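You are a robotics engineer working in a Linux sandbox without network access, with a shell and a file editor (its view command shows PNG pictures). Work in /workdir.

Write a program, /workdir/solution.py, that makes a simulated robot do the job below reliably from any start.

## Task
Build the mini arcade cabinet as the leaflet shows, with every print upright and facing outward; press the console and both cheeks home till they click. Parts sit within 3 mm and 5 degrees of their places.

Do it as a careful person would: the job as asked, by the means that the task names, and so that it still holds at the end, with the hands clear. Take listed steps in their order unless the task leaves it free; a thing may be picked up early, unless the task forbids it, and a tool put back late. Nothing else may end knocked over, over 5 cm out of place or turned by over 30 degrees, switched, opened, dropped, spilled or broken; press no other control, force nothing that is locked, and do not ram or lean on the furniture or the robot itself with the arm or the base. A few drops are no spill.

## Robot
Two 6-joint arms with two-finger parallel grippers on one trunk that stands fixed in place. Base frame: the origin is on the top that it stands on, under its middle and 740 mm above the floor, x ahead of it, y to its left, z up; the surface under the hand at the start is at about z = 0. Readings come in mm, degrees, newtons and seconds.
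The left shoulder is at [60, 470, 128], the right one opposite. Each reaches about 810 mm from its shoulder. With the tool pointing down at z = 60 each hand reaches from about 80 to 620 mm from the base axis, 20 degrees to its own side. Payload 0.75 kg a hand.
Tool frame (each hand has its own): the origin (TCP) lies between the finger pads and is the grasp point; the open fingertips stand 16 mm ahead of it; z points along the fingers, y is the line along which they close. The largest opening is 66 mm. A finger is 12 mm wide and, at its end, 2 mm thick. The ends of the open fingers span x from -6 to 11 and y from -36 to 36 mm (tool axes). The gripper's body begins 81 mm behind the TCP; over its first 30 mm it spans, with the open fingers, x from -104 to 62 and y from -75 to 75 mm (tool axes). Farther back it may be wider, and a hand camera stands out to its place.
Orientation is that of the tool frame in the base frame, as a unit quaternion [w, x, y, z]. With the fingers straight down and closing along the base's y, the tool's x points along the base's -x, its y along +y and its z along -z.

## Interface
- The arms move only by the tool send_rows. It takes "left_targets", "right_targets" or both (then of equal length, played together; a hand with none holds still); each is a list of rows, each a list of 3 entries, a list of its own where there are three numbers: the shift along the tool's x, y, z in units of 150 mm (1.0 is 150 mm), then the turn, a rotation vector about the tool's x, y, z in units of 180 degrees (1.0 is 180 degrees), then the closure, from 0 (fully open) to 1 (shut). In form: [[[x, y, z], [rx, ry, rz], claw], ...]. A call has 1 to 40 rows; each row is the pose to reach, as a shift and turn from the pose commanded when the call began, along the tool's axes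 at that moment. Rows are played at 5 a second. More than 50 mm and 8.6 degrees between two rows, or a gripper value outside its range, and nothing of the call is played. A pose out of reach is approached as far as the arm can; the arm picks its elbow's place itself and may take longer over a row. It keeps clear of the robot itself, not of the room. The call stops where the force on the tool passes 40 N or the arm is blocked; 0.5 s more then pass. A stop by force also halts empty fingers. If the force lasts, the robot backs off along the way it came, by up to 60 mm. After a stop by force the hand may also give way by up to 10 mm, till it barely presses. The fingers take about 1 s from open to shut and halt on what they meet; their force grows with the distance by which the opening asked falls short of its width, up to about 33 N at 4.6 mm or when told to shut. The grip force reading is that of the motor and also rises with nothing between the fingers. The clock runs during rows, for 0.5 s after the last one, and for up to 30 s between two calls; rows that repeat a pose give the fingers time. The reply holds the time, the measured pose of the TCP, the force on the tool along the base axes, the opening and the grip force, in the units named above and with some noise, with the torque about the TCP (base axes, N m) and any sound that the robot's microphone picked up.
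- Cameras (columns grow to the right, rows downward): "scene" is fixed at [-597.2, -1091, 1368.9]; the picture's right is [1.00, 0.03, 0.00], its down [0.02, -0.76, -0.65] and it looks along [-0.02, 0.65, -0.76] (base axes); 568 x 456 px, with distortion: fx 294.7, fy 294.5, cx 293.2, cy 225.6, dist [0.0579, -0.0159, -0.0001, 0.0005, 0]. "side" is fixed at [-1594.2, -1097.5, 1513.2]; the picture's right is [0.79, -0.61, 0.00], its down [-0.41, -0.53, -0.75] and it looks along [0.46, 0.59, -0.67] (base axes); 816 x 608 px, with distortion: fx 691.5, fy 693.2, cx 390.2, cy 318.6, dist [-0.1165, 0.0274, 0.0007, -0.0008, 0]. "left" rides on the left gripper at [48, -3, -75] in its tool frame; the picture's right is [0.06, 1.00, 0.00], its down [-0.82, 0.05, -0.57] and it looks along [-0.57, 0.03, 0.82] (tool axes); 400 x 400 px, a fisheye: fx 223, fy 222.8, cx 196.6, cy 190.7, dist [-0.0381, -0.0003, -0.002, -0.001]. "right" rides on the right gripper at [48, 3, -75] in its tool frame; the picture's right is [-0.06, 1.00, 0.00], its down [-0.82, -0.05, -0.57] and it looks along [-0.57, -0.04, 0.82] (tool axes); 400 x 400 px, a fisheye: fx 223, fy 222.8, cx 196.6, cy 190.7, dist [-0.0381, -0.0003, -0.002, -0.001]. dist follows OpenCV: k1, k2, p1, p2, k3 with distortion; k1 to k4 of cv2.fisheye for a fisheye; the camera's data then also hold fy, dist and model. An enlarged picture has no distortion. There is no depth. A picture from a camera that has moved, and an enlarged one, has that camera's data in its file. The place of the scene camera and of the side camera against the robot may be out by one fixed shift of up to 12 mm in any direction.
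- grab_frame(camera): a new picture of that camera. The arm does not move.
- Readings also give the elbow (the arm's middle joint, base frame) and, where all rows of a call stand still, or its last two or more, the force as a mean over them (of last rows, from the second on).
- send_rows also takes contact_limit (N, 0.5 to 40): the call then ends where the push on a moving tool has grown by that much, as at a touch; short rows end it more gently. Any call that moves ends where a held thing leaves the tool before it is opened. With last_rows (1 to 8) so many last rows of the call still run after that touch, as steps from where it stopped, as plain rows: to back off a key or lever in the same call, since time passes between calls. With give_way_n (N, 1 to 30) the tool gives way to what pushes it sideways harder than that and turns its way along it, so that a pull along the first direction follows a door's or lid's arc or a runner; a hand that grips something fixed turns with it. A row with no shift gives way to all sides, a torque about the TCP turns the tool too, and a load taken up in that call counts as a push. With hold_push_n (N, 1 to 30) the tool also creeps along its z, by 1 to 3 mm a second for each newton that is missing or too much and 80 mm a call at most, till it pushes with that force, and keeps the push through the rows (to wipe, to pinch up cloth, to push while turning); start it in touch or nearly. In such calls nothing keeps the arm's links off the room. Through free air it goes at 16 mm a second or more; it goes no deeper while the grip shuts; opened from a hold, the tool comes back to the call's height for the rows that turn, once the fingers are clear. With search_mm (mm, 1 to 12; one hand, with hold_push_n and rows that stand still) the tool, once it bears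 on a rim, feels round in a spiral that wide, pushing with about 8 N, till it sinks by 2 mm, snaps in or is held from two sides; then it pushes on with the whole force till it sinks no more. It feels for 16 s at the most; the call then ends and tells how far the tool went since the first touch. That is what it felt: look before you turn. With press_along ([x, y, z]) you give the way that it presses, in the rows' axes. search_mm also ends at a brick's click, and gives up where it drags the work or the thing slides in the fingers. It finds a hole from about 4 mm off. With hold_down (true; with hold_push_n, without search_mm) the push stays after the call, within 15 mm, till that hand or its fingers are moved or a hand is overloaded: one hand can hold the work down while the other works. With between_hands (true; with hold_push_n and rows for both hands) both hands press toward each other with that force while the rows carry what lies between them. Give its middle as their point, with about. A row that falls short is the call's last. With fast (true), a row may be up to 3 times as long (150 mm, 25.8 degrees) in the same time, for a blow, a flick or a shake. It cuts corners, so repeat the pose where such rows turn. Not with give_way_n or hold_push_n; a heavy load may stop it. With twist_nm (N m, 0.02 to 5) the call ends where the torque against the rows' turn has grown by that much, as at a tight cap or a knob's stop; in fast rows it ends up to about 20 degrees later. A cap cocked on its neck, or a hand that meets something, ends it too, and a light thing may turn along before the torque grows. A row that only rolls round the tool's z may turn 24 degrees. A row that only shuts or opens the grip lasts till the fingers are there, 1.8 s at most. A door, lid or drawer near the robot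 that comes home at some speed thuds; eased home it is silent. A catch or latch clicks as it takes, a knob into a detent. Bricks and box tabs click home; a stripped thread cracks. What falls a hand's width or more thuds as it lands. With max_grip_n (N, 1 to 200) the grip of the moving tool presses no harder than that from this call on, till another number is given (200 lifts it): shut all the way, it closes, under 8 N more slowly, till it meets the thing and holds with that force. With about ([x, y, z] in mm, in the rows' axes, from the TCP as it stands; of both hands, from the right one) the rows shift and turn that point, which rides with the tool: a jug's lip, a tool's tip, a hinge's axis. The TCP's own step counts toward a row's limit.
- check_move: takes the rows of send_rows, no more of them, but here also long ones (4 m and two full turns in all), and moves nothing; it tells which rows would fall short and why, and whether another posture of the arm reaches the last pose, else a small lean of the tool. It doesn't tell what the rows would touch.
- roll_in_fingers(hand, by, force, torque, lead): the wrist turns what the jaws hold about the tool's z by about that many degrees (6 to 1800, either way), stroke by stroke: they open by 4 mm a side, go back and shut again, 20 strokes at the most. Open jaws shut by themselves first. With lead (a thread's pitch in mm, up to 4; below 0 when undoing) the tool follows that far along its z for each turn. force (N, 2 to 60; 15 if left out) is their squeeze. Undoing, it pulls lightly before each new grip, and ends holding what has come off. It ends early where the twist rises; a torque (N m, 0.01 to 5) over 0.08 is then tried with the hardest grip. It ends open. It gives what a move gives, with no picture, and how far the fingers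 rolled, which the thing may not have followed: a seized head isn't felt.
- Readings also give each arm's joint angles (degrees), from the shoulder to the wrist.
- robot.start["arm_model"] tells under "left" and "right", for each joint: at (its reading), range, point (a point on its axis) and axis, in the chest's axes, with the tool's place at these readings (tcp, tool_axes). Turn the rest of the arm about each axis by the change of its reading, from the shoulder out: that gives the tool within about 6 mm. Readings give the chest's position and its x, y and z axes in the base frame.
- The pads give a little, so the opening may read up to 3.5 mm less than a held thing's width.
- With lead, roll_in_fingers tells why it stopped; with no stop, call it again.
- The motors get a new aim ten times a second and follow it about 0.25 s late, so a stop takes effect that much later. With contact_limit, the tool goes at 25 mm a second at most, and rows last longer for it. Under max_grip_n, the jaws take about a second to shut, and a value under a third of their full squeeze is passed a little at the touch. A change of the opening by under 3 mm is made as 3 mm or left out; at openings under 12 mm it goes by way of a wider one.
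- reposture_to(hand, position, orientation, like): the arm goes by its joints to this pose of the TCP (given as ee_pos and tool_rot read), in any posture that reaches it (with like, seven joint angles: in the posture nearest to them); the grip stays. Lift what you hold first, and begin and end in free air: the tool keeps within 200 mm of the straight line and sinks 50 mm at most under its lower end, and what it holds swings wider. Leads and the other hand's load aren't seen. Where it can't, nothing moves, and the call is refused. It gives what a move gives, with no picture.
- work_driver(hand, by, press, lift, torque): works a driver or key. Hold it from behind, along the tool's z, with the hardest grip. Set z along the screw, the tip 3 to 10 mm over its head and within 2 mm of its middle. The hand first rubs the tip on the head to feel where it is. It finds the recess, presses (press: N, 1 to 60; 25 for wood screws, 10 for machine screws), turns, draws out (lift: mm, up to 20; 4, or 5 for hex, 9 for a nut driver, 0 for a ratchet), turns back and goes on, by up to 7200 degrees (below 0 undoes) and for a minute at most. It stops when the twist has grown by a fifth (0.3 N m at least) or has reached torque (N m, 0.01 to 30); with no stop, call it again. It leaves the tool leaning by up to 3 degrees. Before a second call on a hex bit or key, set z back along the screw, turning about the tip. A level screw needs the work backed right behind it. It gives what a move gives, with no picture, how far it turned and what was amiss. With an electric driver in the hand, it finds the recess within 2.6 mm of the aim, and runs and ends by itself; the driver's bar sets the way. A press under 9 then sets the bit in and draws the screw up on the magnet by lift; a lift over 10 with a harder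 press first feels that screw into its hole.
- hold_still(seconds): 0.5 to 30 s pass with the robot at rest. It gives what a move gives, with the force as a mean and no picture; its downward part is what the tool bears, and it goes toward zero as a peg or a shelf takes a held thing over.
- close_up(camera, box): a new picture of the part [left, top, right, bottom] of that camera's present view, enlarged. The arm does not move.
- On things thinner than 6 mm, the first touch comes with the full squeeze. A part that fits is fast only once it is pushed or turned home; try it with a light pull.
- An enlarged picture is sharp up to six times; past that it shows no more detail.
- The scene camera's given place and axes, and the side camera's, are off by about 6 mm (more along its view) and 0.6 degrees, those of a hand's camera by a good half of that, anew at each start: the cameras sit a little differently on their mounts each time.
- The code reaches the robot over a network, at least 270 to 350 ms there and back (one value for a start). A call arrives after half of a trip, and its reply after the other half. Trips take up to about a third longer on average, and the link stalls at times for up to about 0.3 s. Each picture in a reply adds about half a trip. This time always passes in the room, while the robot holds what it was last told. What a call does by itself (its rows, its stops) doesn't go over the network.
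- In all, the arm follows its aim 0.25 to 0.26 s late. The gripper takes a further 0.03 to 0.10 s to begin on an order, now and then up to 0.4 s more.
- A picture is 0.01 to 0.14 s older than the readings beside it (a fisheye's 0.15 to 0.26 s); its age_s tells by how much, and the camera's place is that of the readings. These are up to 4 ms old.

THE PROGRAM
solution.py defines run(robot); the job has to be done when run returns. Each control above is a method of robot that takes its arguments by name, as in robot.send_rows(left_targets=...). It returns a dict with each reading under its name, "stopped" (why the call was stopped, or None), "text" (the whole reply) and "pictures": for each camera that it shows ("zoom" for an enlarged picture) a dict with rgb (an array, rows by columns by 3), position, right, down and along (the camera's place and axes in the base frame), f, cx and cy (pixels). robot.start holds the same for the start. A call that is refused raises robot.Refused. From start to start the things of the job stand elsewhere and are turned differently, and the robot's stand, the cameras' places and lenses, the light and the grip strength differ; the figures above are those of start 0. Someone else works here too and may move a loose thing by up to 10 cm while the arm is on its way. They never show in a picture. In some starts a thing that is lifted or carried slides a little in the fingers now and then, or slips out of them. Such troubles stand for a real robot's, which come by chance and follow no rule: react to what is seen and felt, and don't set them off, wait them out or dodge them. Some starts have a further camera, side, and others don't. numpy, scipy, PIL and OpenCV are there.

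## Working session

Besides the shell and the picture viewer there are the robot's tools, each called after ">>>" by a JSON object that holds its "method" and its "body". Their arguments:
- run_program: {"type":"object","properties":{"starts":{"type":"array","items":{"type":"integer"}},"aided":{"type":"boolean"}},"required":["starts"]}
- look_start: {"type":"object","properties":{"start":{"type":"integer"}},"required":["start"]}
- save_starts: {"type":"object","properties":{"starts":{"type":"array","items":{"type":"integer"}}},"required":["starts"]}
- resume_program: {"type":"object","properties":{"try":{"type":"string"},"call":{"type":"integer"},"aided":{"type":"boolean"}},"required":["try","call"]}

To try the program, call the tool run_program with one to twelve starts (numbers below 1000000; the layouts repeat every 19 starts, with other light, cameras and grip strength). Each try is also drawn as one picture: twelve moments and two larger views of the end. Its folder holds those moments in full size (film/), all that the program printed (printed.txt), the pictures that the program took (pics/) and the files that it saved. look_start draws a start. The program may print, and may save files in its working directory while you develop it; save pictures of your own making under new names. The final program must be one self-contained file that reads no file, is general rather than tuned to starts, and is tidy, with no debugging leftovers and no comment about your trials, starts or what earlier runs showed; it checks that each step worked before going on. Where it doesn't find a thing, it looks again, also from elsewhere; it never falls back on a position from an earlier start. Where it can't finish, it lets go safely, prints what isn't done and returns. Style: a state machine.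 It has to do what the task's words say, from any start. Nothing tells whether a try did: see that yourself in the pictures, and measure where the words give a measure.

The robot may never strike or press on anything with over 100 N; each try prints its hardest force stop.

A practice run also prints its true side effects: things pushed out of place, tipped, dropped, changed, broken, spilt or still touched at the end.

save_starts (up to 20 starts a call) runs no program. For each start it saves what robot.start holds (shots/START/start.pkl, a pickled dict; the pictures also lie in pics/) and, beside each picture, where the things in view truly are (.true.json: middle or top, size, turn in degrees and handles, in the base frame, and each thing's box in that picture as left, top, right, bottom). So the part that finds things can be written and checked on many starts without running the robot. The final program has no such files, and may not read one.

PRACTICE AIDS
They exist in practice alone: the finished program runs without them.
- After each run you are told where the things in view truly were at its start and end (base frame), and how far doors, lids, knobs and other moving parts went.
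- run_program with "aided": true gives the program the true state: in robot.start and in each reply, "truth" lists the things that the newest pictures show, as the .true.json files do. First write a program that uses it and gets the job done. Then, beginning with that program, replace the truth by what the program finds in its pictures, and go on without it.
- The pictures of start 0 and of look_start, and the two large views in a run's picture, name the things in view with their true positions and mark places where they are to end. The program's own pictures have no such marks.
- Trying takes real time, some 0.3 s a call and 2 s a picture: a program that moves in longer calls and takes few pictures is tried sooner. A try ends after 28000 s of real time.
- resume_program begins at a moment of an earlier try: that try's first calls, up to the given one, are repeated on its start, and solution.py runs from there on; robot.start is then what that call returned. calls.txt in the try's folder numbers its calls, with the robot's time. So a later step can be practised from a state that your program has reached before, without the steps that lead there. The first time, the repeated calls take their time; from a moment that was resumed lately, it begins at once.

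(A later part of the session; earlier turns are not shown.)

```bash
cd /workdir && cat src/e_arms.py
```

```text
# --------------------------------------------------------------------------
# Moving the arms.
# --------------------------------------------------------------------------

FINGERTIPS = shift(3.5, 0, 16)
WIDEST = 66.0
HAND_BALLS = np.array([(0, y, -96, 27) for y in (-54, -20, 20, 54)]
                      + [(0, 0, z, 42) for z in (-125, -165, -200)]
                      + [(-80, 0, -108, 32), (-70, 0, -135, 36), (50, 0, -84, 19), (40, 0, -105, 22)], float)
FINGER_BALLS = np.array([(0, 2, 13, 3), (7, 2, 13, 3), (-2, 5, 2, 5), (8, 5, 2, 5), (-5, 8, -12, 8), (8, 8, -12, 8),
                         (-9, 13, -30, 11), (9, 13, -30, 11), (-15, 17, -57, 17), (13, 17, -57, 17)], float)


class Trouble(Exception):
    """A step did not work; the message says what was seen or felt."""


class Arm:
    FLEX = doubt(0.35, 0.35, 0.15, 0.15)
    PLAY = np.array([0.08, 0.5, 0.3, 0.08, 0.1, 0.1])
    STIFFNESS = np.array([13.1, 80.7, 69.1, 3.2, 11.3, 3.2])
    NEAR_ENOUGH = np.array([0.015, 0.04, 0.04, 0.35, 0.35, 0.3])

    def __init__(self, bench, name):
        self.bench, self.name = bench, name
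        estimate, start = bench.estimate, bench.robot.start
        self.shoulder = np.array([60.0, 470.0 if name == "left" else -470.0, 128.0])
        self.linkage = Linkage(estimate, Frame(estimate, None, shift(*self.shoulder), doubt(1, 0.5, 0.15, 0.1)))
        self.tool = Frame(estimate, self.linkage, np.eye(4), self.FLEX, hand_shape())
        self.fingers = [Frame(estimate, self.tool, np.eye(4), doubt(0.2, 0.2, 0.1, 0.1), finger_shape(side))
                        for side in (-1, 1)]
        self.read(start)
        self.lens = Picture(start["pictures"][name])
        self.camera = Frame(estimate, self.tool, inverse(self.reading) @ self.lens.stated, doubt(2.5, 4.5, 0.3, 0.3))
        self.command, self.opening = self.reading, WIDEST
        self.sag, self.way = np.zeros(6), np.zeros(6)
        self.load = None

    def read(self, reply):
        w, x, y, z = reply[self.name + "_tool_rot"]
        self.reading = pose(Rotation.from_quat([x, y, z, w]).as_matrix(), reply[self.name + "_ee_pos"])
        self.width, self.force = reply[self.name + "_width"], np.array(reply[self.name + "_ft_force"])
        self.torque = np.array(reply[self.name + "_ft_torque"])
        joints = solve_joints(self.shoulder, self.reading)
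        self.tool.fade(0.99 * np.exp(-np.linalg.norm(joints - self.joints) / 30), self.FLEX)
        self.linkage.read(joints)
        for side, finger in zip((-1, 1), self.fingers):
            finger.local = shift(y=side * self.width / 2)

    @property
    def joints(self):
        return self.linkage.joints

    @property
    def push(self):
        """The downward push by the shoulder's torque alone, in which the other joints' friction does not show."""
        lever = (self.reading[:3, 3] - self.shoulder) / 1000
        axis = np.cross(lever, UP)
        return (np.cross(lever, self.force) + self.torque) @ axis / (axis @ axis)

    def joints_for(self, tool):
        """The joint readings at which the tool truly has this pose (or these poses)."""
        return solve_joints(np.zeros(3), inverse(self.linkage.parent.place()) @ tool) - self.linkage.offsets

    def balls(self, joints, width=None, loaded=True):
        """Centres and radii of balls that cover the arm and its load in each of these postures."""
        frames = link_frames(self.shoulder, np.atleast_2d(joints) + self.linkage.offsets)
        finger = FINGER_BALLS + [0, (self.width if width is None else width) / 2, 0, 0]
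        balls = np.r_[HAND_BALLS, finger, finger * [1, -1, 1, 1]]
        if self.load and loaded:
            points = carry(self.load.local, self.load.shape.lattice)
            balls = np.r_[balls, np.c_[points, np.zeros(len(points))]]
        hand = balls[:, :3] @ frames[-1][:, :3, :3].swapaxes(1, 2) + frames[-1][:, None, :3, 3]
        elbow, wrist = frames[1][:, None, :3, 3], frames[2][:, None, :3, 3]
        forearm = elbow + np.linspace(0, 0.86, 7)[:, None] * (wrist - elbow)
        return np.concatenate([hand, forearm], 1), np.r_[balls[:, 3], np.full(7, 38)]

    def send(self, poses):
        """Plays tool poses as rows."""
        for first in range(0, len(poses), 40):
            chunk = poses[first:first + 40]
            twists = [pose_twist(inverse(self.command) @ tool) for tool in chunk]
            closure = float(1 - self.opening / WIDEST)
            rows = [[(twist[:3] / 150).tolist(), (twist[3:] / 180).tolist(), closure] for twist in twists]
            stopped = self.bench.call("send_rows", **{self.name + "_targets": rows})["stopped"]
            self.command = self.reading if stopped else chunk[-1]
            if stopped:
                raise Trouble(f"the {self.name} arm was stopped: {stopped}")

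    def drive(self, aims, stride=30.0, rest=0):
        """Commands the joints through these postures, at most stride mm a row."""
        corners = [solve_joints(self.shoulder, self.command), *aims]
        poses = []
        for a, b in zip(corners, corners[1:]):
            fine = link_frames(self.shoulder, np.linspace(a, b, 13))[-1]
            longest = np.max([apart(*pair) for pair in zip(fine, fine[1:])], axis=0) * 12
            count = int(max(longest / (stride, min(stride / 3, 8)))) + 1
            poses += list(link_frames(self.shoulder, np.linspace(a, b, count + 1)[1:])[-1])
        self.send(poses + poses[-1:] * rest)

    def move(self, *postures, stride=30.0, rest=0):
        """Goes through postures in free air, leading each joint by its sag and its friction."""
        if not within_range(np.array(postures)).all():
            raise Trouble(f"a place is out of the {self.name} arm's reach")
        changes = np.diff([self.joints, *postures], axis=0)
        ways = np.sign(changes) * (abs(changes) > self.NEAR_ENOUGH)
        self.drive(np.add(postures, self.sag) + ways * self.PLAY, stride, rest)
        lag = link_frames(self.shoulder, postures[-1])[-1][:2, 3] - self.reading[:2, 3]
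        if self.push > 10 or np.linalg.norm(lag) > 15:
            raise Trouble(f"the {self.name} hand met something on its way")
        self.sag = np.clip(self.sag + postures[-1] - self.joints, -1.8, 1.8)

    def step_toward(self, point, goal):
        """The posture that brings a point of the tool to its goal with as few sticky joints as can be."""
        change = self.joints_for(goal @ inverse(point)) - self.joints
        posture = self.joints + change * (abs(change) > self.NEAR_ENOUGH)
        trials = posture + self.linkage.offsets + np.eye(4, 6, -1) / 10
        places = (self.linkage.parent.place() @ link_frames((0, 0, 0), trials)[-1] @ point)[:, :3, 3]
        slopes = (places[1:] - places[0]).T * 10
        posture[:3] += np.linalg.solve(slopes, goal[:3, 3] - places[0])
        rising = np.linalg.solve(slopes, UP)
        if abs(self.joints[1] - posture[1]) < abs(rising[1]):
            posture[:3] += rising * (self.joints[1] - posture[1]) / rising[1]
        return posture

    def settle(self, point, goal, across=1.0, height=2.0, angle=1.0, tries=8):
        """Corrects until a point of the tool rests at its goal."""
        for _ in range(tries):
            now = self.tool.place() @ point
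            miss = goal[:3, 3] - now[:3, 3]
            LOG("   settle", miss, turn_vector(goal[:3, :3] @ now[:3, :3].T), self.sag)
            if np.hypot(*miss[:2]) < across and abs(miss[2]) < height and apart(now, goal)[1] < angle:
                return True
            self.move(self.step_toward(point, goal), stride=6)
        return False

    def slide(self, tool, stride=10.0):
        """Goes to a tool pose along a straight line."""
        start = self.tool.place()
        shares = np.linspace(0, 1, int(apart(start, tool)[0] / 25) + 2)[1:]
        self.move(*[self.joints_for(between(start, tool, share)) for share in shares], stride=stride)

    def offset(self, point, goal):
        """Where a point of the tool is against its goal, as a twist in the goal's axes."""
        return pose_twist(inverse(goal) @ self.tool.place() @ point)

    def steer(self, point, goal, sink):
        """One small step that leads a point of the tool onto the goal's z axis and down it. Returns how far it sank."""
        offset = self.offset(point, goal)
        spin = -0.3 * (offset[3:] - np.clip(offset[3:], -0.6, 0.6))
        step = twist_pose(np.r_[-0.7 * np.clip(offset[:2], -4, 4), -sink, spin])
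        self.send([self.command @ point @ step @ inverse(point)])
        LOG("   steer", self.offset(point, goal), self.force, self.push, float(sink))
        return offset[2] - self.offset(point, goal)[2]

    def lower(self, point, goal, height, stride):
        """Steers a point of the tool down to a height over its goal. Returns False if something holds it up."""
        lag = 0.0
        while (left := self.offset(point, goal)[2] - height) > 0:
            sink = min(stride, max(left / 2, 1.3))
            lag = max(0.0, 0.95 * lag + sink - self.steer(point, goal, sink))
            if lag > 2 and self.push > 6:
                return False
        return True

    def press(self, point, done):
        """Pushes straight down at a point of the tool, harder step by step till done() holds, then eases off."""
        start = solve_joints(self.shoulder, self.command)
        trials = self.joints + self.linkage.offsets + np.eye(7, 6, -1) / 10
        heights = (link_frames(self.shoulder, trials)[-1] @ point)[:, 2, 3]
        give = (heights[0] - heights[1:]) * 10 / self.STIFFNESS
        for force in range(3, 34, 3):
            if done() or np.linalg.norm(self.force) > 35:
                break
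            self.drive([start + force * give], stride=2.5)
            LOG("   press", force, (self.tool.place() @ point)[:3, 3], turn_vector((self.tool.place() @ point)[:3, :3]), self.force, 10 * (solve_joints(self.shoulder, self.command) - self.joints))
        self.drive([start], stride=8)

    def set_jaws(self, opening):
        self.opening = min(opening, WIDEST)
        self.send([self.command] * 2)

    def fix_command(self):
        """Gives the present pose as an absolute command, so that later rows count from a known one."""
        x, y, z, w = Rotation.from_matrix(self.reading[:3, :3]).as_quat()
        self.command = self.reading
        self.bench.call("reposture_to", hand=self.name, position=self.reading[:3, 3].tolist(), orientation=[w, x, y, z],
                        like=self.bench.reply[self.name + "_joint angles"])

    def picture(self, middle=None, radius=None):
        """The hand camera's whole view, or an enlargement of a ball in the base frame."""
        self.bench.freshen()
        if middle is None:
            return Picture(self.bench.robot.grab_frame(camera=self.name)["pictures"][self.name])
        point = carry(inverse(self.camera.place()), middle)
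        half = np.clip(self.lens.focal[0] * np.arctan(radius / np.linalg.norm(point)), 34, 150)
        centre = np.clip(self.lens.project(point), half, self.lens.size - half)
        corners = np.r_[centre - half, centre + half].tolist()
        return Picture(self.bench.robot.close_up(camera=self.name, box=corners)["pictures"]["zoom"])
```

```bash
cd /workdir && cat src/f_bench.py; cat dev/post.py dev/sub.py
```

```text
# --------------------------------------------------------------------------
# Planning where the arms go and where they look from.
# --------------------------------------------------------------------------


class Bench:
    """The robot and what is known of the things before it."""

    def __init__(self, robot):
        self.robot, self.reply, self.fresh = robot, robot.start, True
        self.estimate = Estimate()
        self.left, self.right = self.arms = Arm(self, "left"), Arm(self, "right")
        self.things = []
        self.unknown_height = 150.0
        self.clicks = 0
        self.rng = np.random.default_rng(0)

    def add(self, name, shape):
        self.things.append(Thing(self.estimate, name, shape))
        return self.things[-1]

    def call(self, control, **arguments):
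        self.reply, self.fresh = getattr(self.robot, control)(**arguments), True
        for arm in self.arms:
            arm.read(self.reply)
        self.clicks += bool(re.search(r"heard:.*(snap|click)", self.reply["text"]))
        return self.reply

    def freshen(self):
        """Makes sure that the readings are as new as the picture about to be taken, for the arms creep."""
        if not self.fresh:
            self.call("hold_still", seconds=0.5)
        self.fresh = False

    def other(self, arm):
        return self.left if arm is self.right else self.right

    def nearer(self, point):
        """The nearer one of the empty hands."""
        return min(self.arms, key=lambda arm: (bool(arm.load), abs(arm.shoulder[1] - point[1])))

    def gaps(self, arm, joints, skip=(), width=None, beside=None):
        """An arm's distance from each obstacle in each posture; beside are the other arm's postures to allow for."""
        centres, radii = arm.balls(joints, width)
        x, y, z = centres.transpose(2, 0, 1)
        ground = np.interp(z - radii - self.unknown_height, [-500, 12, 70, 1000], [-500, 12, 22, 950]) + radii
        mast = np.minimum(np.hypot(x, y) - 26, np.maximum(np.hypot(x, y) - 56, z - 100))
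        gaps = [ground, mast, np.minimum(450 + 0.4 * z, 560) - x]
        gaps += [np.maximum(np.hypot(x - one.shoulder[0], y - one.shoulder[1]) - 85, z - 190) for one in self.arms]
        gaps += [thing.shape.distance(thing.place(), centres) for thing in self.things
                 if thing not in (*skip, self.left.load, self.right.load)]
        partner = self.other(arm)
        for posture in [partner.joints] if beside is None else beside:
            others, sizes = partner.balls(posture)
            gaps.append((cdist(centres.reshape(-1, 3), others[0]) - sizes - 5).min(1).reshape(x.shape))
        return (np.array(gaps) - radii).min(2)

    def clearance(self, *arguments, **options):
        return self.gaps(*arguments, **options).min(0)

    def find_way(self, arm, goal, margin=22.0):
        """Postures that lead to a goal clear of everything known: two random trees, grown till they meet."""
        ends = np.array([arm.joints, goal])
        at_ends = np.minimum(self.gaps(arm, ends), 14)[:, None] - 2
        tips = link_frames(arm.shoulder, ends)[-1][:, :3, 3]

        def steps(a, b):
            return int(np.max(abs(b - a) / [2, 2, 3, 5, 5, 9])) + 2

        def clear(a, b):
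            way = np.linspace(a, b, steps(a, b))
            distances = cdist(link_frames(arm.shoulder, way)[-1][:, :3, 3], tips)
            return (self.gaps(arm, way) >= np.minimum(margin, (at_ends + 0.12 * distances).min(2))).all()

        def shortened(way):
            if len(way) < 3:
                return way
            farthest = next((k for k in range(len(way) - 1, 1, -1) if clear(way[0], way[k])), 1)
            return way[:1] + shortened(way[farthest:])

        if clear(*ends):
            return [goal]
        trees = [[[end]] for end in ends]
        for attempt in range(1500):
            side = attempt % 2
            branch = trees[side][self.rng.integers(len(trees[side]))]
            size = min(30 + 3 * attempt, self.rng.uniform(20, 150))
            tool = link_frames(arm.shoulder, branch[-1])[-1]
            via = solve_joints(arm.shoulder, shift(*size * (0.5 * self.rng.normal(size=3) + 0.7 * UP)) @ tool)
            via += self.rng.uniform(0, 1, 6) ** 5 * (ends[1 - side] - via)
            if within_range(via) and via[1] > min(-5, *ends[:, 1]) and clear(branch[-1], via):
                trees[side].append(branch + [via])
                nearest = min(trees[1 - side], key=lambda other: steps(via, other[-1]))
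                if clear(via, nearest[-1]):
                    way = branch + [via] + nearest[::-1]
                    LOG("  way", arm.name, attempt, at_ends.min(0)[0], goal)
                    return shortened(way[::-1] if side else way)[1:]
        raise Trouble(f"there is no clear way for the {arm.name} arm")

    def travel(self, arm, goal):
        arm.move(*self.find_way(arm, goal), stride=22 if arm.load else 32, rest=1)

    def park(self, arm):
        side = np.sign(arm.shoulder[1])
        rest = arm.joints_for(pose(turn([0, 0, -30 * side]) @ turn([0, 180, 0]), (320, 330 * side, 270)))
        if abs(rest - arm.joints).max() > 6:
            self.travel(arm, rest)

    def viewpoint(self, arm, points, toward, distance, beside=None, scene=None):
        """A free posture from which a hand's camera sees these points, from near one of these directions."""
        middle = np.mean(points, axis=0)
        grid = np.meshgrid(np.arange(0, 360, 15), (12, 22, 33, 45, 58, 72, 84), (1, 1.25, 1.6), (8, 27),
                           np.arange(0, 360, 30))
        bearing, rise, farther, raised, roll = (values.ravel() for values in grid)
        facing = Rotation.from_euler("ZYZ", np.c_[bearing, -90 - rise, roll], degrees=True)
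        outward = -facing.apply(UP)
        cameras = np.tile(np.eye(4), (len(bearing), 1, 1))
        cameras[:, :3, :3] = (facing * Rotation.from_rotvec(np.outer(raised, [-RAD, 0, 0]))).as_matrix()
        cameras[:, :3, 3] = middle + outward * (distance * farther)[:, None]
        joints = arm.joints_for(cameras @ inverse(arm.camera.local))
        astray = np.arccos(np.clip(outward @ unit(np.atleast_2d(toward)).T, -1, 1)).min(1) / RAD
        costs = (astray + 30 * (farther - 1) + 10 * (raised < 15)
                 + 0.04 * abs(joints - arm.joints).sum(1) + 0.05 * abs(joints[:, 3]))
        chosen = np.flatnonzero(within_range(joints, 4) & (joints[:, 1] > -5) & (abs(joints[:, [0, 3]]) < 105).all(1))
        chosen = chosen[np.argsort(costs[chosen])][:2500]
        chosen = chosen[self.clearance(arm, joints[chosen], beside=beside) > 18] if len(chosen) else []
        scene = scene or [(thing.shape, thing.place()) for thing in self.things]
        best, hidden = None, {}
        for k in chosen:
            if best is not None and costs[k] >= costs[best]:
                break
            eye = tuple(cameras[k, :3, 3].round())
            if eye not in hidden:
                rays = np.subtract(points, eye)
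                depth = trace([(shape, inverse(shift(*eye)) @ place) for shape, place in scene], unit(rays), UP)[0]
                hidden[eye] = np.mean(depth < np.linalg.norm(rays, axis=1) - 6)
            costs[k] += 90 * hidden[eye]
            if best is None or costs[k] < costs[best]:
                best = k
        if best is None:
            raise Trouble(f"the {arm.name} arm has no free place to look from")
        LOG("  view", arm.name, bearing[best], rise[best], farther[best], raised[best], roll[best], costs[best], astray[best])
        return joints[best]

    def pin_place(self, arm, board, near):
        """A free tool pose in which an arm's shut fingers stand on a tray, as near to a point as can be."""
        count, room = 6000, board.shape.half[:2] - 12
        spots = carry(board.place(), np.c_[self.rng.uniform(-room, room, (count, 2)), np.full(count, 5)])
        angles = self.rng.uniform((-180, 130, -180), 180, (count, 3))
        tools = np.tile(np.eye(4), (count, 1, 1))
        tools[:, :3, :3], tools[:, :3, 3] = Rotation.from_euler("ZYZ", angles, degrees=True).as_matrix(), spots
        tools = tools @ inverse(FINGERTIPS)
        low, high = (arm.joints_for(shift(z=height) @ tools) for height in (12, 40))
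        costs = np.linalg.norm(spots - near, axis=1) + abs(low[:, 3]) - angles[:, 1]
        for k in np.argsort(costs):
            if within_range(np.array([low[k], high[k]]), 4).all() and self.clearance(arm, [low[k], high[k]], [board]).min() > 10:
                LOG("  pin", spots[k], angles[k], low[k])
                return tools[k]
        raise Trouble(f"the {arm.name} hand cannot reach the {board.name}")

    def face(self, arm, point, toward, distance, skip=()):
        """Brings a hand's camera to look at a point, with the other arm out of the way."""
        self.park(self.other(arm))
        scene = [(thing.shape, thing.place()) for thing in self.things if thing not in skip]
        self.travel(arm, self.viewpoint(arm, [point], toward, distance, scene=scene))


# --------------------------------------------------------------------------
# Finding things and keeping track of them.
# --------------------------------------------------------------------------


def level(frame, height=0.0):
    return flat_pose(frame[0, 3], frame[1, 3], height, yaw_of(frame))


Trial = namedtuple("Trial", "merit share sightings")


class Eyes:
    LOOKOUTS = [(200, 0), (190, 235), (190, -235), (200, -1), (70, -235), (310, -235), (90, 235), (300, 235),
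                (200, -120), (200, 120), (220, -360), (220, 360)]

    def __init__(self, bench):
        self.bench, self.estimate = bench, bench.estimate

    def look(self, arm, things, middle=None, radius=None, loose=()):
        """Takes a picture and corrects the estimate by it. Returns the share of each thing's outline in it.

        Only the loose things are sought farther off, and believed if they are found to have moved.
        """
        estimate, picture = self.estimate, arm.picture(middle, radius)
        sightings = estimate.measure(arm.camera, picture, things)
        for thing in loose:
            if sightings[thing].share < 0.8:
                wider = estimate.measure(arm.camera, picture, [thing], SHOVE)[thing]
                if wider.share > max(sightings[thing].share + 0.08, SURE):
                    sightings[thing] = wider
        RECORD(arm, picture, sightings)
        believed = {thing: sighting for thing, sighting in sightings.items()
                    if (thing in loose and sighting.share >= SURE) or not estimate.surprises(arm.camera, thing, sighting)}
        LOG("   ignored", [getattr(thing, "name", "finger") for thing in things if thing not in believed]) if len(believed) < len(things) else 0
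        estimate.absorb(arm.camera, believed)
        return [believed[thing].share if thing in believed else 0.0 for thing in things]

    def look_at(self, arm, thing):
        """Looks at a thing together with what it stands in. Returns the share of each."""
        group = [thing.parent, thing] if isinstance(thing.parent, Thing) else [thing]
        return self.look(arm, group, thing.middle(), 1.15 * np.linalg.norm(thing.shape.half) + 5, group[:1])

    def try_place(self, arm, picture, thing, place, spread):
        """Fits a thing and its riders to a picture near a place."""
        thing.put(arm.camera, inverse(arm.camera.place()) @ place, spread)
        group = [*thing.riders(), thing]
        sightings = self.estimate.measure(arm.camera, picture, group)
        share = np.mean(sorted(sighting.share for sighting in sightings.values())[-3:])
        scene = self.estimate.scene(arm.camera.place(), group[::-1])
        scene[:len(group)] = [(one.shape, sightings[one].pose) for one in group[::-1]]
        return Trial(share - stray_share(picture, scene, arm.camera.place()[2, :3]), share, sightings)

    def accept(self, arm, thing, sightings):
        """Puts a thing where it was sighted. A broad one that looks level stands flat on the table."""
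        place = arm.camera.place() @ sightings[thing].pose
        if thing.shape.half[:2].min() > 50 and (tilt_of(place) < 2.5 or self.bench.unknown_height):
            thing.put(None, level(place), doubt(40, 0.3, 0.1, 20))
        else:
            thing.put(None, place, doubt(40, 40, 20, 20))
        if self.estimate.surprises(arm.camera, thing, sightings[thing]):
            thing.put(None, thing.place(), NUDGE)
        else:
            self.estimate.absorb(arm.camera, sightings)

    def identify(self, arm, thing, places):
        """Decides by an enlarged picture at which of these places, and which way round, a thing stands."""
        middle = thing.shape.middle
        radius = np.linalg.norm(thing.shape.half)
        picture = arm.picture(carry(places[0], middle + 50 * UP * bool(thing.riders())), 1.1 * radius + 10)
        about_face = shift(*middle) @ flat_pose(0, 0, 0, 180) @ shift(*-middle)
        trials = [self.try_place(arm, picture, thing, place @ way, doubt(3, 3, 1.5, 3))
                  for place in places for way in (np.eye(4), about_face)]
        best = max(trials, key=lambda trial: trial.merit)
        LOG("  identify", thing.name, [f"{trial.share:.2f}/{trial.merit:.2f}" for trial in trials])
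        RECORD(arm, picture, best.sightings)
        if best.share < SURE:
            thing.forget()
            return False
        self.accept(arm, thing, best.sightings)
        return True

    def recognise(self, arm, thing, around, reach):
        """Searches the hand camera's whole view for a thing."""
        thing.forget()
        picture, camera = arm.picture(), arm.camera.place()
        group = [(thing.shape, np.eye(4))] + [(rider.shape, rider.local) for rider in thing.riders()]
        taller = [(shape, frame) for shape, frame in self.estimate.scene(camera) if shape.half[2] > 10]
        rated = []
        for score, place in search(picture, camera, group, taller, around, reach):
            trial = self.try_place(arm, picture, thing, place, doubt(5, 7, 2.5, 5))
            if score > 0.12 and trial.share > 0.35:
                rated.append((score + trial.share, camera @ trial.sightings[thing].pose))
        thing.forget()
        rated.sort(key=lambda entry: -entry[0])
        LOG("  recognise", thing.name, [(round(float(a), 2), *p[:2, 3].round().astype(int).tolist()) for a, p in rated[:4]])
        places = [place for rating, place in rated if rating > rated[0][0] - 0.25]
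        while places:
            near = [apart(place, places[0])[0] < 25 for place in places]
            if self.identify(arm, thing, [place for place, close in zip(places, near) if close]):
                return True
            places = [place for place, close in zip(places, near) if not close]
        return False

    def overlook(self, arm, point):
        self.bench.face(arm, point, [0, 0.3 * np.sign(arm.shoulder[1]), 1], 320, self.bench.things[1:])

    def locate(self, thing, near):
        """Looks for a thing from one place after the other, beginning near a point."""
        for x, y in sorted(self.LOOKOUTS, key=lambda spot: np.hypot(*np.subtract(spot, near[:2]))):
            arm = self.bench.nearer((x, y))
            self.overlook(arm, (x, y, 20))
            if self.recognise(arm, thing, (x, y), 160):
                LOG("found", thing.name, thing.place()[:3, 3], yaw_of(thing.place()))
                return
        raise Trouble(f"the {thing.name} is not to be seen standing anywhere")

    def review(self, things, point):
        """Checks from above that those of the things near a point are still in their places; seeks those that are not."""
        near = [thing for thing in things if not thing.parent and np.linalg.norm(thing.middle() - point) < 200]
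        if near:
            arm = self.bench.nearer(point)
            self.overlook(arm, np.mean([thing.middle() for thing in near], axis=0))
            for thing, share in zip(near, self.look(arm, near)):
                if share < SEEN:
                    self.locate(thing, thing.middle())

    def examine(self, thing, sides):
        """Measures a thing anew from one of these directions (in its own axes); seeks it if it has moved."""
        for _ in range(3):
            place, middle, holder = thing.place(), thing.middle(), thing.parent
            if middle[2] < -100:
                self.locate(thing, middle)
                continue
            arm = self.bench.nearer(middle)
            self.bench.face(arm, middle, np.array(sides) @ place[:3, :3].T, 190, [thing])
            if holder:
                holder_share, share = self.look_at(arm, thing)
                if share >= SURE:
                    return
                if holder_share >= SURE:
                    thing.put(None, place, SHOVE)
                else:
                    self.locate(holder, middle)
            elif self.identify(arm, thing, [thing.place()]):
                return
            elif not self.recognise(arm, thing, middle, 80):
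                self.locate(thing, middle)

    def locate_board(self, arm, board):
        """Finds the leaflet, which leans at the far side of the table, so that the arms can keep off it."""
        for toward in ([-1, 0.3, 0.9], [-1, 0.7, 1.2]):
            self.bench.face(arm, (490, 0, 120), toward, 400)
            picture = arm.picture()
            trials = [self.try_place(arm, picture, board, flat_pose(x, y, 0, -90), doubt(22, 1, 0.3, 10))
                      for x in (470, 510, 550) for y in range(-120, 121, 48)]
            _, share, sightings = max(trials, key=lambda trial: trial.share)
            RECORD(arm, picture, sightings)
            board.put(None, level(arm.camera.place() @ sightings[board].pose), NUDGE)
            LOG("found", board.name, board.place()[:3, 3], yaw_of(board.place()))
            if share >= SURE:
                return



import pickle, time, traceback, os
np.set_printoptions(suppress=True, precision=1, linewidth=200, floatmode="fixed")
DEV = dict(rec=[], calls=[], lines=0)
def LOG(*a): DEV["lines"] += 1; print(*[f"{x:.1f}" if isinstance(x, float) else np.array(x) if isinstance(x, tuple) else x for x in a], file=LOGFILE, flush=True)
LOGFILE = open("log.txt", "w")
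def RECORD(arm, picture, out):
    camera, frames = arm.camera, list(out)
    nm = lambda f: getattr(f, "name", "").split(" ")[0] or ("hand" if len(f.shape.solids) == 4 else "finger%d" % np.sign(f.shape.middle[1]))
    rest = [f for f in camera.estimate.frames if f.shape and f not in frames]
    LOG("  pic", len(DEV["rec"]), arm.name[0], " ".join(f"{nm(f)}:{(x.share or 0):.2f}({apart(f.place_in(camera), x.pose)[0]:.1f},{apart(f.place_in(camera), x.pose)[1]:.1f})" for f, x in out.items()))
    DEV["rec"].append(dict(jpg=cv2.imencode(".png", picture.rgb.astype(np.uint8))[1], lens={k: v for k, v in vars(picture).items() if k not in ("rgb", "smooth")}, up=camera.place()[2, :3], n=len(frames), cam=camera.place(),
        prior=[f.place_in(camera) for f in frames], scene=[(nm(f), out[f].pose) for f in frames] + [(nm(f), f.place_in(camera)) for f in rest], shares=[out[f].share or 0 for f in frames]))
_call = Bench.call
def call(self, control, **kw):
    r = _call(self, control, **kw)
    DEV["calls"].append(dict(control=control, kw={k: len(v) if k.endswith("targets") else v for k, v in kw.items()}, time=r["time"], line=DEV["lines"], **{a.name: dict(cmd=solve_joints(a.shoulder, a.command), q=a.joints, tool=a.tool.place(), F=a.force, T=a.torque, w=a.width, opening=a.opening, g=r[a.name + "_grip_force"], push=a.push, load=a.load and a.load.name) for a in self.arms}))
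    extra = [l for l in r["text"].split("\n") if not l.startswith(("time", "left_", "right_", "chest", "left joints", "right joints", "stops so far")) and not (control == "hold_still" and "heard" not in l)]
    if extra: LOG("   !!", r["time"], extra)
    return r
Bench.call = call
main = run
def run(robot):
    try: main(robot)
    except Exception: print(traceback.format_exc()[-700:])
    finally:
        pickle.dump(DEV["rec"], open("rec.pkl", "wb")); pickle.dump(DEV["calls"], open("calls.pkl", "wb")); LOG("cpu", time.process_time())
def sub(p,*pairs):
    p=__import__('glob').glob('/workdir/src/'+p+'_*')[0] if len(p)==1 else p
    s=open(p).read()
    for a,b in pairs:
        if isinstance(a,tuple):
            i=s.index(a[0]); j=s.index(a[1],i+1) if a[1] else len(s); s=s[:i]+b+s[j:]; continue
        assert s.count(a)==1,(p,a,s.count(a))
        s=s.replace(a,b)
    open(p,'w').write(s)
```

```bash
cd /workdir && ls runs | tail -26 && grep -n "STATE\|TROUBLE\|site\|option\|gripped\| off \|placed" runs/016_start47/log.txt | sed -n 1,200p | awk 'NR<6 || NR>75' | cut -c1-170 | head -80
```

```text
014_start32
014_start36
015_start20
015_start21
015_start22
015_start23
015_start24
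015_start25
015_start27
015_start29
015_start30
015_start33
015_start34
015_start35
016_start37
016_start38
016_start39
016_start40
016_start41
016_start42
016_start43
016_start44
016_start45
016_start46
016_start47
016_start48
1:STATE survey 0 0.0
54:STATE find 0 89.5
58:site [195.0   5.0] -76.0 [15.0 15.0 14.5 15.0 13.6 13.7 14.5 15.0] 16.1
59:  option ('left', 21.6, 0.0, 15, [13.0, 21.0, 13.0])
60:STATE grasp 0 93.3
361:TROUBLE there is no clear way for the left arm
362:STATE recover 4 447.9
363:STATE carry_over 4 447.9
366:TROUBLE a place is out of the left arm's reach
367:STATE recover 4 453.7
368:TROUBLE there is no clear way for the left arm
369:STATE recover 4 453.7
370:STATE carry_over 4 453.7
374:TROUBLE a place is out of the left arm's reach
375:STATE recover 4 463.8
381:STATE carry_over 4 481.4
385:TROUBLE a place is out of the left arm's reach
386:STATE recover 4 487.2
387:STATE carry_over 4 489.0
391:TROUBLE a place is out of the left arm's reach
392:STATE recover 4 491.2
396:STATE carry_over 4 504.0
400:TROUBLE a place is out of the left arm's reach
401:STATE recover 4 509.9
402:STATE carry_over 4 512.2
406:TROUBLE a place is out of the left arm's reach
407:STATE recover 4 514.2
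411:STATE carry_over 4 525.2
415:TROUBLE a place is out of the left arm's reach
416:STATE finish 4 530.5
```

```bash
cd /workdir && grep -h "^site" runs/015_*/log.txt runs/016_*/log.txt; cat dev/summ.py; cat dev/mock.py
```

```text
site [195.0   5.0] -76.0 [15.0 15.0 15.0 15.0 13.9 13.7 14.5 15.0] 17.4
site [195.0  40.0] -76.0 [15.0 15.0 15.0  4.9 15.0  4.4  6.3 13.7] 37.2
site [195.0   5.0] -76.0 [15.0 15.0 15.0 15.0 14.1 13.7 14.5 15.0] 26.5
site [195.0  50.0] -76.0 [15.0 15.0 15.0 15.0 15.0 10.3 15.0 13.7] 18.9
site [195.0   5.0] -76.0 [15.0 15.0 15.0 15.0 13.4 11.0 14.5 14.8] 33.4
site [195.0   5.0] -76.0 [15.0 15.0 15.0 15.0 13.8 13.7 14.5 15.0] 37.2
site [195.0   5.0] -76.0 [15.0 15.0 15.0 15.0 13.9 13.7 14.5 15.0] 36.9
site [195.0  20.0] -76.0 [15.0 12.5 15.0 15.0 15.0 14.1 14.5 14.5] 19.9
site [195.0   0.0] -76.0 [15.0 15.0 15.0 15.0 12.0 13.7 14.2 15.0] 9.4
site [180.0  10.0] -76.0 [15.0 15.0 15.0 15.0 15.0 11.1 14.5 13.5] 38.4
site [180.0  10.0] -76.0 [15.0 15.0 15.0 15.0 15.0 11.1 14.5 13.5] 38.5
site [195.0  20.0] -76.0 [15.0 15.0 15.0 15.0 15.0 14.1 14.5 14.5] 24.5
site [195.0  60.0] -76.0 [15.0 15.0 15.0 15.0 15.0  9.8 11.9 12.8] 29.7
site [195.0   5.0] -85.0 [15.0 15.0 15.0 15.0 14.0 13.3 14.5 15.0] 23.6
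site [180.0  55.0] -76.0 [15.0 15.0 15.0 15.0 15.0 12.7 14.5 12.6] 24.4
site [195.0   5.0] -76.0 [15.0 15.0 15.0 15.0 13.5 13.7 14.5 14.5] 23.3
site [195.0   5.0] -76.0 [15.0 15.0 15.0 15.0 13.8 13.7 14.5 14.9] 18.1
site [195.0   5.0] -76.0 [15.0 15.0 15.0 15.0 13.8 13.7 14.5 14.9] 18.2
site [180.0  60.0] -76.0 [15.0 15.0 15.0  4.9 15.0  4.4  7.0 13.3] 60.6
site [195.0   5.0] -76.0 [15.0 15.0 15.0 15.0 14.3 13.7 14.5 14.8] 25.4
site [195.0   5.0] -76.0 [15.0 15.0 15.0 15.0 14.4 13.7 14.5 14.8] 25.4
site [195.0  50.0] -76.0 [15.0 15.0 15.0 15.0 15.0 10.3 15.0 13.7] 20.0
site [195.0  50.0] -76.0 [15.0 15.0 15.0 15.0 15.0 10.4 15.0 13.7] 20.5
site [195.0   5.0] -76.0 [15.0 15.0 15.0 15.0 13.6 13.7 14.5 14.8] 33.3
site [195.0   5.0] -76.0 [15.0 15.0 15.0 15.0 14.0 13.5 14.5 15.0] 32.0
site [195.0   5.0] -76.0 [15.0 15.0 15.0 15.0 14.0 13.5 14.5 15.0] 32.0
site [180.0   0.0] -76.0 [15.0 15.0 15.0 15.0 13.2 13.7 14.5 15.0] 21.9
site [195.0  10.0] -76.0 [15.0 15.0 15.0 15.0 15.0 13.7 14.5 14.4] 31.2
site [195.0  10.0] -76.0 [15.0 15.0 15.0 15.0 15.0 13.7 14.5 14.3] 31.1
site [195.0   5.0] -76.0 [15.0 15.0 14.5 15.0 13.6 13.7 14.5 15.0] 16.1
site [195.0   0.0] -76.0 [15.0 15.0 15.0 15.0 12.0 13.7 14.3 15.0] 10.7
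"""summ.py RUN: per start, troubles, feel-ins, offsets at entry"""
import re,sys,glob,numpy as np
for f in sorted(sum([glob.glob(f'/workdir/runs/{int(a):03d}_start*/log.txt') for a in sys.argv[1:]],[])):
    st=None; feel={}; off={}; tr=[]; slip={}
    for l in open(f):
        if l.startswith('STATE'): st=l.split()[1]; k=int(l.split()[2]); t=l.split()[3]
        if l.startswith('   steer') and l.rstrip().endswith(' 0.1'): feel[st[0]+str(k)]=feel.get(st[0]+str(k),0)+1
        if l.startswith('  off') and st in ('enter',):
            v=[float(x) for x in re.findall(r'-?\d+\.\d',l)]; off[k]=v[:2]
            if max(abs(np.array(v[6:9])))>4.5: slip[k]=np.round(v[6:9]).astype(int).tolist()
        if l.startswith('TROUBLE'): tr.append(f'{st}{k}@{t}')
        if l.startswith('pinned'): tr.append(f'pin{k}')
    print(f.split('/')[3].replace('start','').ljust(10),' '.join(f'{v[0]:.1f},{v[1]:.1f}'.ljust(9) for k,v in off.items()),feel or '',slip or '',tr[:6] or '')
"""Kinematic stand-in for planning tests: perfect sightings, no physics."""
import sys,pickle,json,glob,time,io,contextlib,os
os.chdir('/tmp')
src=open('/workdir/solution.py').read(); exec(compile(src,'/workdir/solution.py','exec'))
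SHO=dict(left=np.array([60,470,128.]),right=np.array([60,-470,128.]))
FULL={'cabinet plinth':'plinth','battery pack':'battery','control console':'console','yellow side cheek':'yellow cheek','black side cheek':'black cheek','service panel':'service panel','screen panel':'screen panel','marquee roof':'roof','cabinet parts tray':'tray','panel rack':'rack','mini cabinet leaflet':'leaflet'}
class Mock:
    class Refused(Exception): pass
    def __init__(s,n):
        s.start=pickle.load(open(f'/workdir/shots/{n}/start.pkl','rb')); s.truth={FULL[t['name']]:t for f in glob.glob(f'/workdir/shots/{n}/pics/*.true.json') for t in json.load(open(f))['things'] if t['name'] in FULL}
        s.T={h:pose(Rotation.from_quat(np.roll(s.start[h+'_tool_rot'],-1)).as_matrix(),s.start[h+'_ee_pos']) for h in('left','right')}; s.w=dict(left=66,right=66); s.t=0; s.pics=0; s.calls=0; s.q={h:solve_joints(SHO[h],T) for h,T in s.T.items()}; s.elbow=0
    def reply(s):
        r=dict(s.start,stopped=None,text='',time=float(s.t)); s.calls+=1
        for h in s.T: T=link_frames(SHO[h],s.q[h])[-1]; r[h+'_ee_pos']=T[:3,3].tolist(); r[h+'_tool_rot']=np.roll(Rotation.from_matrix(T[:3,:3]).as_quat(),1).tolist(); r[h+'_width']=s.w[h]
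        r['text']='time heard: snap'; return r
    def send_rows(s,**k):
        for h in s.T:
            rows=k.get(h+'_targets')
            if rows:
                last=T0=s.T[h]; assert len(rows)<=40
                for a,b,c in rows:
                    T=T0@twist_pose(np.r_[np.array(a)*150,np.array(b)*180]); d=apart(last,T); assert d[0]<50 and d[1]<8.6,d; last=T
                    c_=solve_joints(SHO[h],T); s.q[h]=np.clip(s.q[h],c_-Arm.PLAY*.5,c_+Arm.PLAY*.5); s.elbow=max(s.elbow,link_frames(SHO[h],c_)[1][1,3])
                s.T[h]=T; s.w[h]=max(66*(1-c),s.job.grip.width if s.job.grip and s.job.arm and s.job.arm.name==h else 0); s.t+=.2*len(rows)+.9
        return s.reply()
    def reposture_to(s,**k): return s.reply()
    def hold_still(s,**k): return s.reply()
    def close_up(s,camera,box): s.pics+=1; return dict(pictures=dict(zoom=s.start['pictures'][camera]))
    def grab_frame(s,camera): s.pics+=1; return s.start
    def place(s,thing): t=s.truth[thing.name]; return flat_pose(*t['centre'][:2],t['foot_top_z'][0],t['yaw'])@shift(*-thing.shape.middle[:2]*(thing.name!='leaflet'))
Arm.PLAY=Arm.PLAY*0
Estimate.measure=lambda self,camera,picture,frames,slack=None:{f:Sighting(f.place_in(camera),np.zeros(6),np.eye(6)*.05,.9) for f in frames}
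def search(picture,camera,group,others,around,reach): return [(1,m.place([t for t in m.job.bench.things if t.shape is group[0][0]][0]))]
def RECORD(*a): pass
def stray_share(*a): return 0
_lb=Eyes.locate_board
def lb(self,arm,board): _lb(self,arm,board); board.put(None,m.place(board),NUDGE)
Eyes.locate_board=lb
_lower=Arm.lower
def lower(self,point,goal,height,stride): return _lower(self,point,goal,1 if height==-10 else height,stride)
Arm.lower=lower
if __name__=='__main__':
  for n in map(int,sys.argv[1:]):
    m=Mock(n%19); t=time.time(); out=LOGFILE=io.StringIO()
    with contextlib.redirect_stdout(out):
        try:
            m.job=Job(m)
            if n>=19:
                for a in m.job.bench.arms: a.linkage.correct(np.random.default_rng(n+len(a.name)).normal(size=6)*[.5,.6,.6,2.2,1,2.2])
            m.job.run(); res=f'done {m.job.done}'
        except Exception: res=traceback.format_exc()[-600:]
    L=out.getvalue(); open(f'/tmp/mock{n}.txt','w').write(L); print(n,res,round(m.t),m.pics,m.calls,round(time.time()-t),round(m.elbow),[l for l in L.split('\n') if l.startswith(('site','In the'))][:3],flush=True)
```

```bash
cd /workdir && sed -n 305,366p runs/016_start47/log.txt | cut -c1-160; python dev/summ.py 15 16
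```

```text
   steer [ 0.7  0.3  2.2  0.3 -1.1 -0.2] [ 0.6 -5.0  2.3] 1.9 1.3
   steer [ 0.5  0.3  2.0  0.3 -1.1 -0.2] [-0.4  3.5  1.9] 2.9 1.5
   steer [ 0.3  0.6  1.9  0.4 -1.0 -0.2] [-0.8  0.6  3.2] 3.6 1.5
   steer [ 0.3  0.6  1.9  0.4 -1.0 -0.2] [-1.4  2.6  5.9] 5.8 1.5
   steer [ 0.3  0.6  1.8  0.4 -1.0 -0.2] [ 1.1 -1.5  9.3] 8.7 1.5
   press 3 [195.1  49.8 114.1] [-22.4 178.6  -0.8] [ 0.4 -0.4 12.8] [-0.9  4.7  0.5  1.1  2.3 -1.3]
   press 6 [195.1  49.9 114.0] [-22.4 178.6  -0.8] [ 0.0  1.2 14.4] [-1.0  7.7  2.3  1.5  2.6 -1.3]
   !! 386.0 ['heard: snap']
   press 9 [195.3  49.6 113.6] [-22.4 178.6  -0.8] [ 0.3  1.4 14.6] [-1.1  9.7  4.9  1.8  3.2 -1.4]
STATE release 3 387.2
STATE check 3 394.9
  pic 55 r plinth:0.67(0.5,0.3) yellow:0.86(0.2,0.3)
  off [ -0.1   0.2 -10.2   0.2   0.1   0.1] [-0.1  0.2  0.1  0.2  0.1  0.1]
placed yellow cheek 1.1 [-0.1  0.2  0.1  0.2  0.1  0.1] 0.1 0.2 86.0
STATE find 4 394.9
  view left 45 33 1.0 27 60 12.2 2.6
  way left 9 [12.0 12.0] [-16.6  27.0 104.2 -52.6  89.8 -68.3]
  pic 56 l rack:0.87(1.1,0.5) black:0.92(1.9,0.5)
  option ('left', 10, 0.0, 13, [41.0, 58.0, 41.0])
STATE grasp 4 404.0
  way left 2 [12.0 12.0] [-61.9  14.1  79.0   2.9  87.3 -61.8]
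  pic 57 l rack:0.57(1.0,0.7) black:0.86(0.9,0.7)
  pic 58 l rack:0.65(1.5,0.6) black:0.87(0.7,0.2)
   settle [ 0.3  0.3 -1.4] [-0.1  0.3 -0.2] [ 0.2 -0.7 -0.4 -0.2  0.0  0.2]
   steer [-0.4 -0.1 52.3  0.0 -0.3 -0.0] [-0.8 -1.1  3.1] 2.4 5.0
   steer [ 0.5 -0.7 47.4  0.0 -0.3 -0.0] [ 1.2 -1.6  3.8] 3.0 5.0
   steer [ 0.3  0.5 41.7  0.0 -0.3  0.0] [ 0.2 -1.5  3.7] 3.1 5.0
   steer [ 0.1  0.8 36.5  0.1 -0.2  0.1] [ 0.6 -1.0  3.2] 2.6 5.0
   steer [ 0.7  0.2 32.1  0.0 -0.3 -0.0] [ 0.1 -1.8  3.4] 2.7 5.0
   steer [ 0.3  0.4 26.8  0.0 -0.2  0.1] [ 0.5 -1.0  3.2] 2.5 5.0
   steer [ 0.5  0.1 21.9  0.0 -0.2  0.2] [ 0.3 -1.6  3.7] 3.1 5.0
   steer [ 0.7 -0.3 17.0  0.0 -0.2  0.1] [ 1.3 -1.8  3.6] 3.0 5.0
   steer [ 0.4  0.1 12.1  0.0 -0.3  0.2] [ 0.4 -0.9  4.3] 3.7 5.0
   steer [ 0.3  0.3  7.7  0.0 -0.3  0.3] [ 0.4 -1.1  3.8] 3.3 5.0
   steer [ 0.4  0.3  4.3 -0.1 -0.3  0.3] [ 0.1 -1.2  2.6] 2.0 3.4
   steer [ 0.4  0.7  1.9  0.1 -0.3  0.3] [ 0.7 -1.4  3.0] 2.5 1.7
   steer [-0.0  0.0  0.5  0.1 -0.3  0.3] [ 0.5 -0.3  3.2] 2.6 1.3
gripped black cheek 9.0 31.7 [ 0.0 -0.7 -0.7  0.2  0.5  0.3]
STATE lift 4 426.4
STATE carry_over 4 428.9
  view right 240 33 1.0 27 240 19.3 1.8
  pic 59 r plinth:0.68(1.0,1.0)
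  way left 253 [12.0  8.9] [-73.7  54.8  24.5   3.1 101.4 -87.2]
STATE align 4 442.3
  pic 60 l plinth:0.81(1.2,0.4)
  pic 61 r plinth:0.56(1.6,1.9) black:0.78(20.5,2.7)
   surprise black cheek [  2.7  -0.7 -20.4   0.6  -1.1   2.4]
  off [15.3  0.5  3.5  0.6 -1.6  2.3] [  3.2  -2.0 -19.5   0.0  -1.4   2.3]
   settle [-1.1  2.1 16.5] [ 1.4  0.9 -2.3] [ 0.1 -0.3 -1.7 -0.0  0.8 -0.1]
TROUBLE a place is out of the left arm's reach
STATE recover 4 444.1
STATE carry_over 4 446.2
  view right 240 33 1.0 27 240 23.8 19.5
  pic 62 r plinth:0.66(0.5,0.8)
TROUBLE a place is out of the left arm's reach
STATE recover 4 447.9
TROUBLE there is no clear way for the left arm
STATE recover 4 447.9
STATE carry_over 4 447.9
  view right 240 33 1.0 27 240 20.1 15.8
  pic 63 r plinth:0.64(0.3,0.5)
TROUBLE a place is out of the left arm's reach
015_20     0.7,0.1   -0.1,0.3  0.9,0.7   0.8,1.2   -0.2,0.5  -0.7,0.7  -0.4,-0.8   
015_21     0.7,-0.4  -0.5,-0.6 0.5,0.4   0.8,-0.6  -0.3,-0.0 -0.8,-0.3 -0.1,-0.3 {'e1': 1}  ['grasp7@762.8']
015_22     0.6,-0.4  -0.1,0.4  0.6,0.1   0.4,0.7   -0.4,0.3  -0.5,-0.0 -0.1,-0.2 {'e1': 1} {3: [0, 0, -6], 6: [-6, 0, -10]} 
015_23     0.6,-0.7  -0.2,0.1  1.2,0.3   0.7,-0.9  -0.5,0.4  0.6,-0.1  0.2,-0.6    
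015_24     0.8,0.2   -0.7,0.5  0.9,0.2   0.8,0.7   -0.4,0.3  0.1,-0.0  0.6,0.1   {'e2': 14} {4: [0, 0, 6]} 
015_25     0.6,0.0   -0.5,0.5  1.0,0.6   0.6,-0.6  -0.7,-0.2 0.7,0.0   0.1,-0.3  {'e1': 2, 'e5': 17} {4: [0, -2, 5]} ['grasp0@95.5']
015_27     0.4,0.0   -1.1,-0.5 1.4,0.9   0.7,-0.8  -0.5,0.3  0.0,-0.2  0.7,-1.3  {'e7': 13} {4: [1, -2, 6]} ['pin1', 'grasp2@294.9']
015_29     0.6,0.1   -0.5,0.3  0.7,0.3   0.3,0.5   -0.5,-0.1 0.1,0.0   -0.0,-0.7 {'e2': 3}  
015_30     0.6,-0.6  -0.5,0.5  1.0,0.8   0.8,1.0   -0.2,0.2  -0.1,0.7  -0.2,-0.9  {5: [-4, 0, -7], 6: [-6, 1, 0]} ['carry_over0@134.4']
015_33     1.0,0.3   -0.0,0.1  0.8,0.7   1.2,-0.5  0.1,0.3   -0.1,-0.3 -0.6,0.6    
015_34     0.8,-0.6  -0.2,0.1  1.2,0.5   1.2,-0.8  -1.1,0.0  -0.7,-0.2 -0.1,-0.3 {'e1': 1} {7: [-4, 0, -5]} 
015_35     1.0,-0.5  -0.6,0.4  1.3,0.9   1.4,1.3   -0.2,0.2  -0.3,0.3  -0.4,0.4  {'e1': 2}  ['lift7@748.7']
016_37     1.1,-0.9  0.0,0.2   0.4,0.5   1.1,1.3   -0.1,-0.0 0.2,0.1   0.4,-0.0  {'e1': 1}  
016_38     0.5,-0.3  -0.4,-0.3 1.2,0.8   0.3,0.7   -0.3,0.1  0.6,-0.3  -0.5,0.1    
016_39     0.1,0.1   -0.2,0.1  0.6,1.2   0.8,1.1   -0.4,0.8  -0.7,-0.2 -0.0,-0.7 {'e1': 2} {1: [0, 0, -5], 6: [5, 0, -3]} ['grasp0@88.5']
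016_40     -0.2,0.2  -0.2,-0.7 0.8,0.2   0.6,1.0   -0.4,0.4  -0.1,-0.1 0.5,-0.6    
016_41     0.0,0.7   -0.5,-0.7 0.8,0.7   0.7,-0.4  -0.7,0.2  -0.1,-0.2 -0.5,-0.0   ['survey0@0.0', 'grasp0@276.4']
016_42     1.1,-1.2  -0.2,-0.3 1.2,0.2   0.7,-0.7  -0.6,-0.2 -0.4,0.8  -0.2,-0.3 {'e1': 1} {7: [-2, 0, -11]} ['carry_over0@121.2']
016_43     -0.2,0.1  -0.4,0.3  1.1,0.3   0.9,0.6   -0.4,0.1  -0.7,-0.2 0.0,-0.1  {'e1': 9}  
016_44     0.2,0.9   -0.8,0.6  1.0,0.2   1.0,-1.0  -0.2,-0.2 -0.3,0.0  -0.2,0.2  {'e2': 13} {1: [-1, 0, -6]} ['grasp0@95.7', 'check3@439.7', 'check3@491.6', 'check3@542.6']
016_45     1.1,-0.9  -0.0,0.3  0.7,0.7   -1.0,-1.3 0.5,0.4   -0.6,0.6  -0.1,-0.2 {'e1': 1} {4: [0, -4, 6]} 
016_46     0.8,-0.7  -0.6,-0.7 0.8,0.3   1.1,-0.9  -0.8,0.1  -0.1,-0.3 -0.1,-0.1 {'e1': 2, 'e4': 14} {4: [-1, -2, 6]} ['grasp0@109.7', 'pin1']
016_47     0.4,-0.1  -0.8,-0.6 0.6,0.5     ['align4@442.3', 'carry_over4@446.2', 'recover4@447.9', 'carry_over4@447.9', 'recover4@453.7', 'carry_over4@453.7']
016_48     0.6,-0.5  -0.2,0.1  0.8,0.1   0.8,-0.6  -0.7,-0.1 0.1,0.2   0.2,-0.4  {'e1': 1}  ['grasp7@766.8']
```

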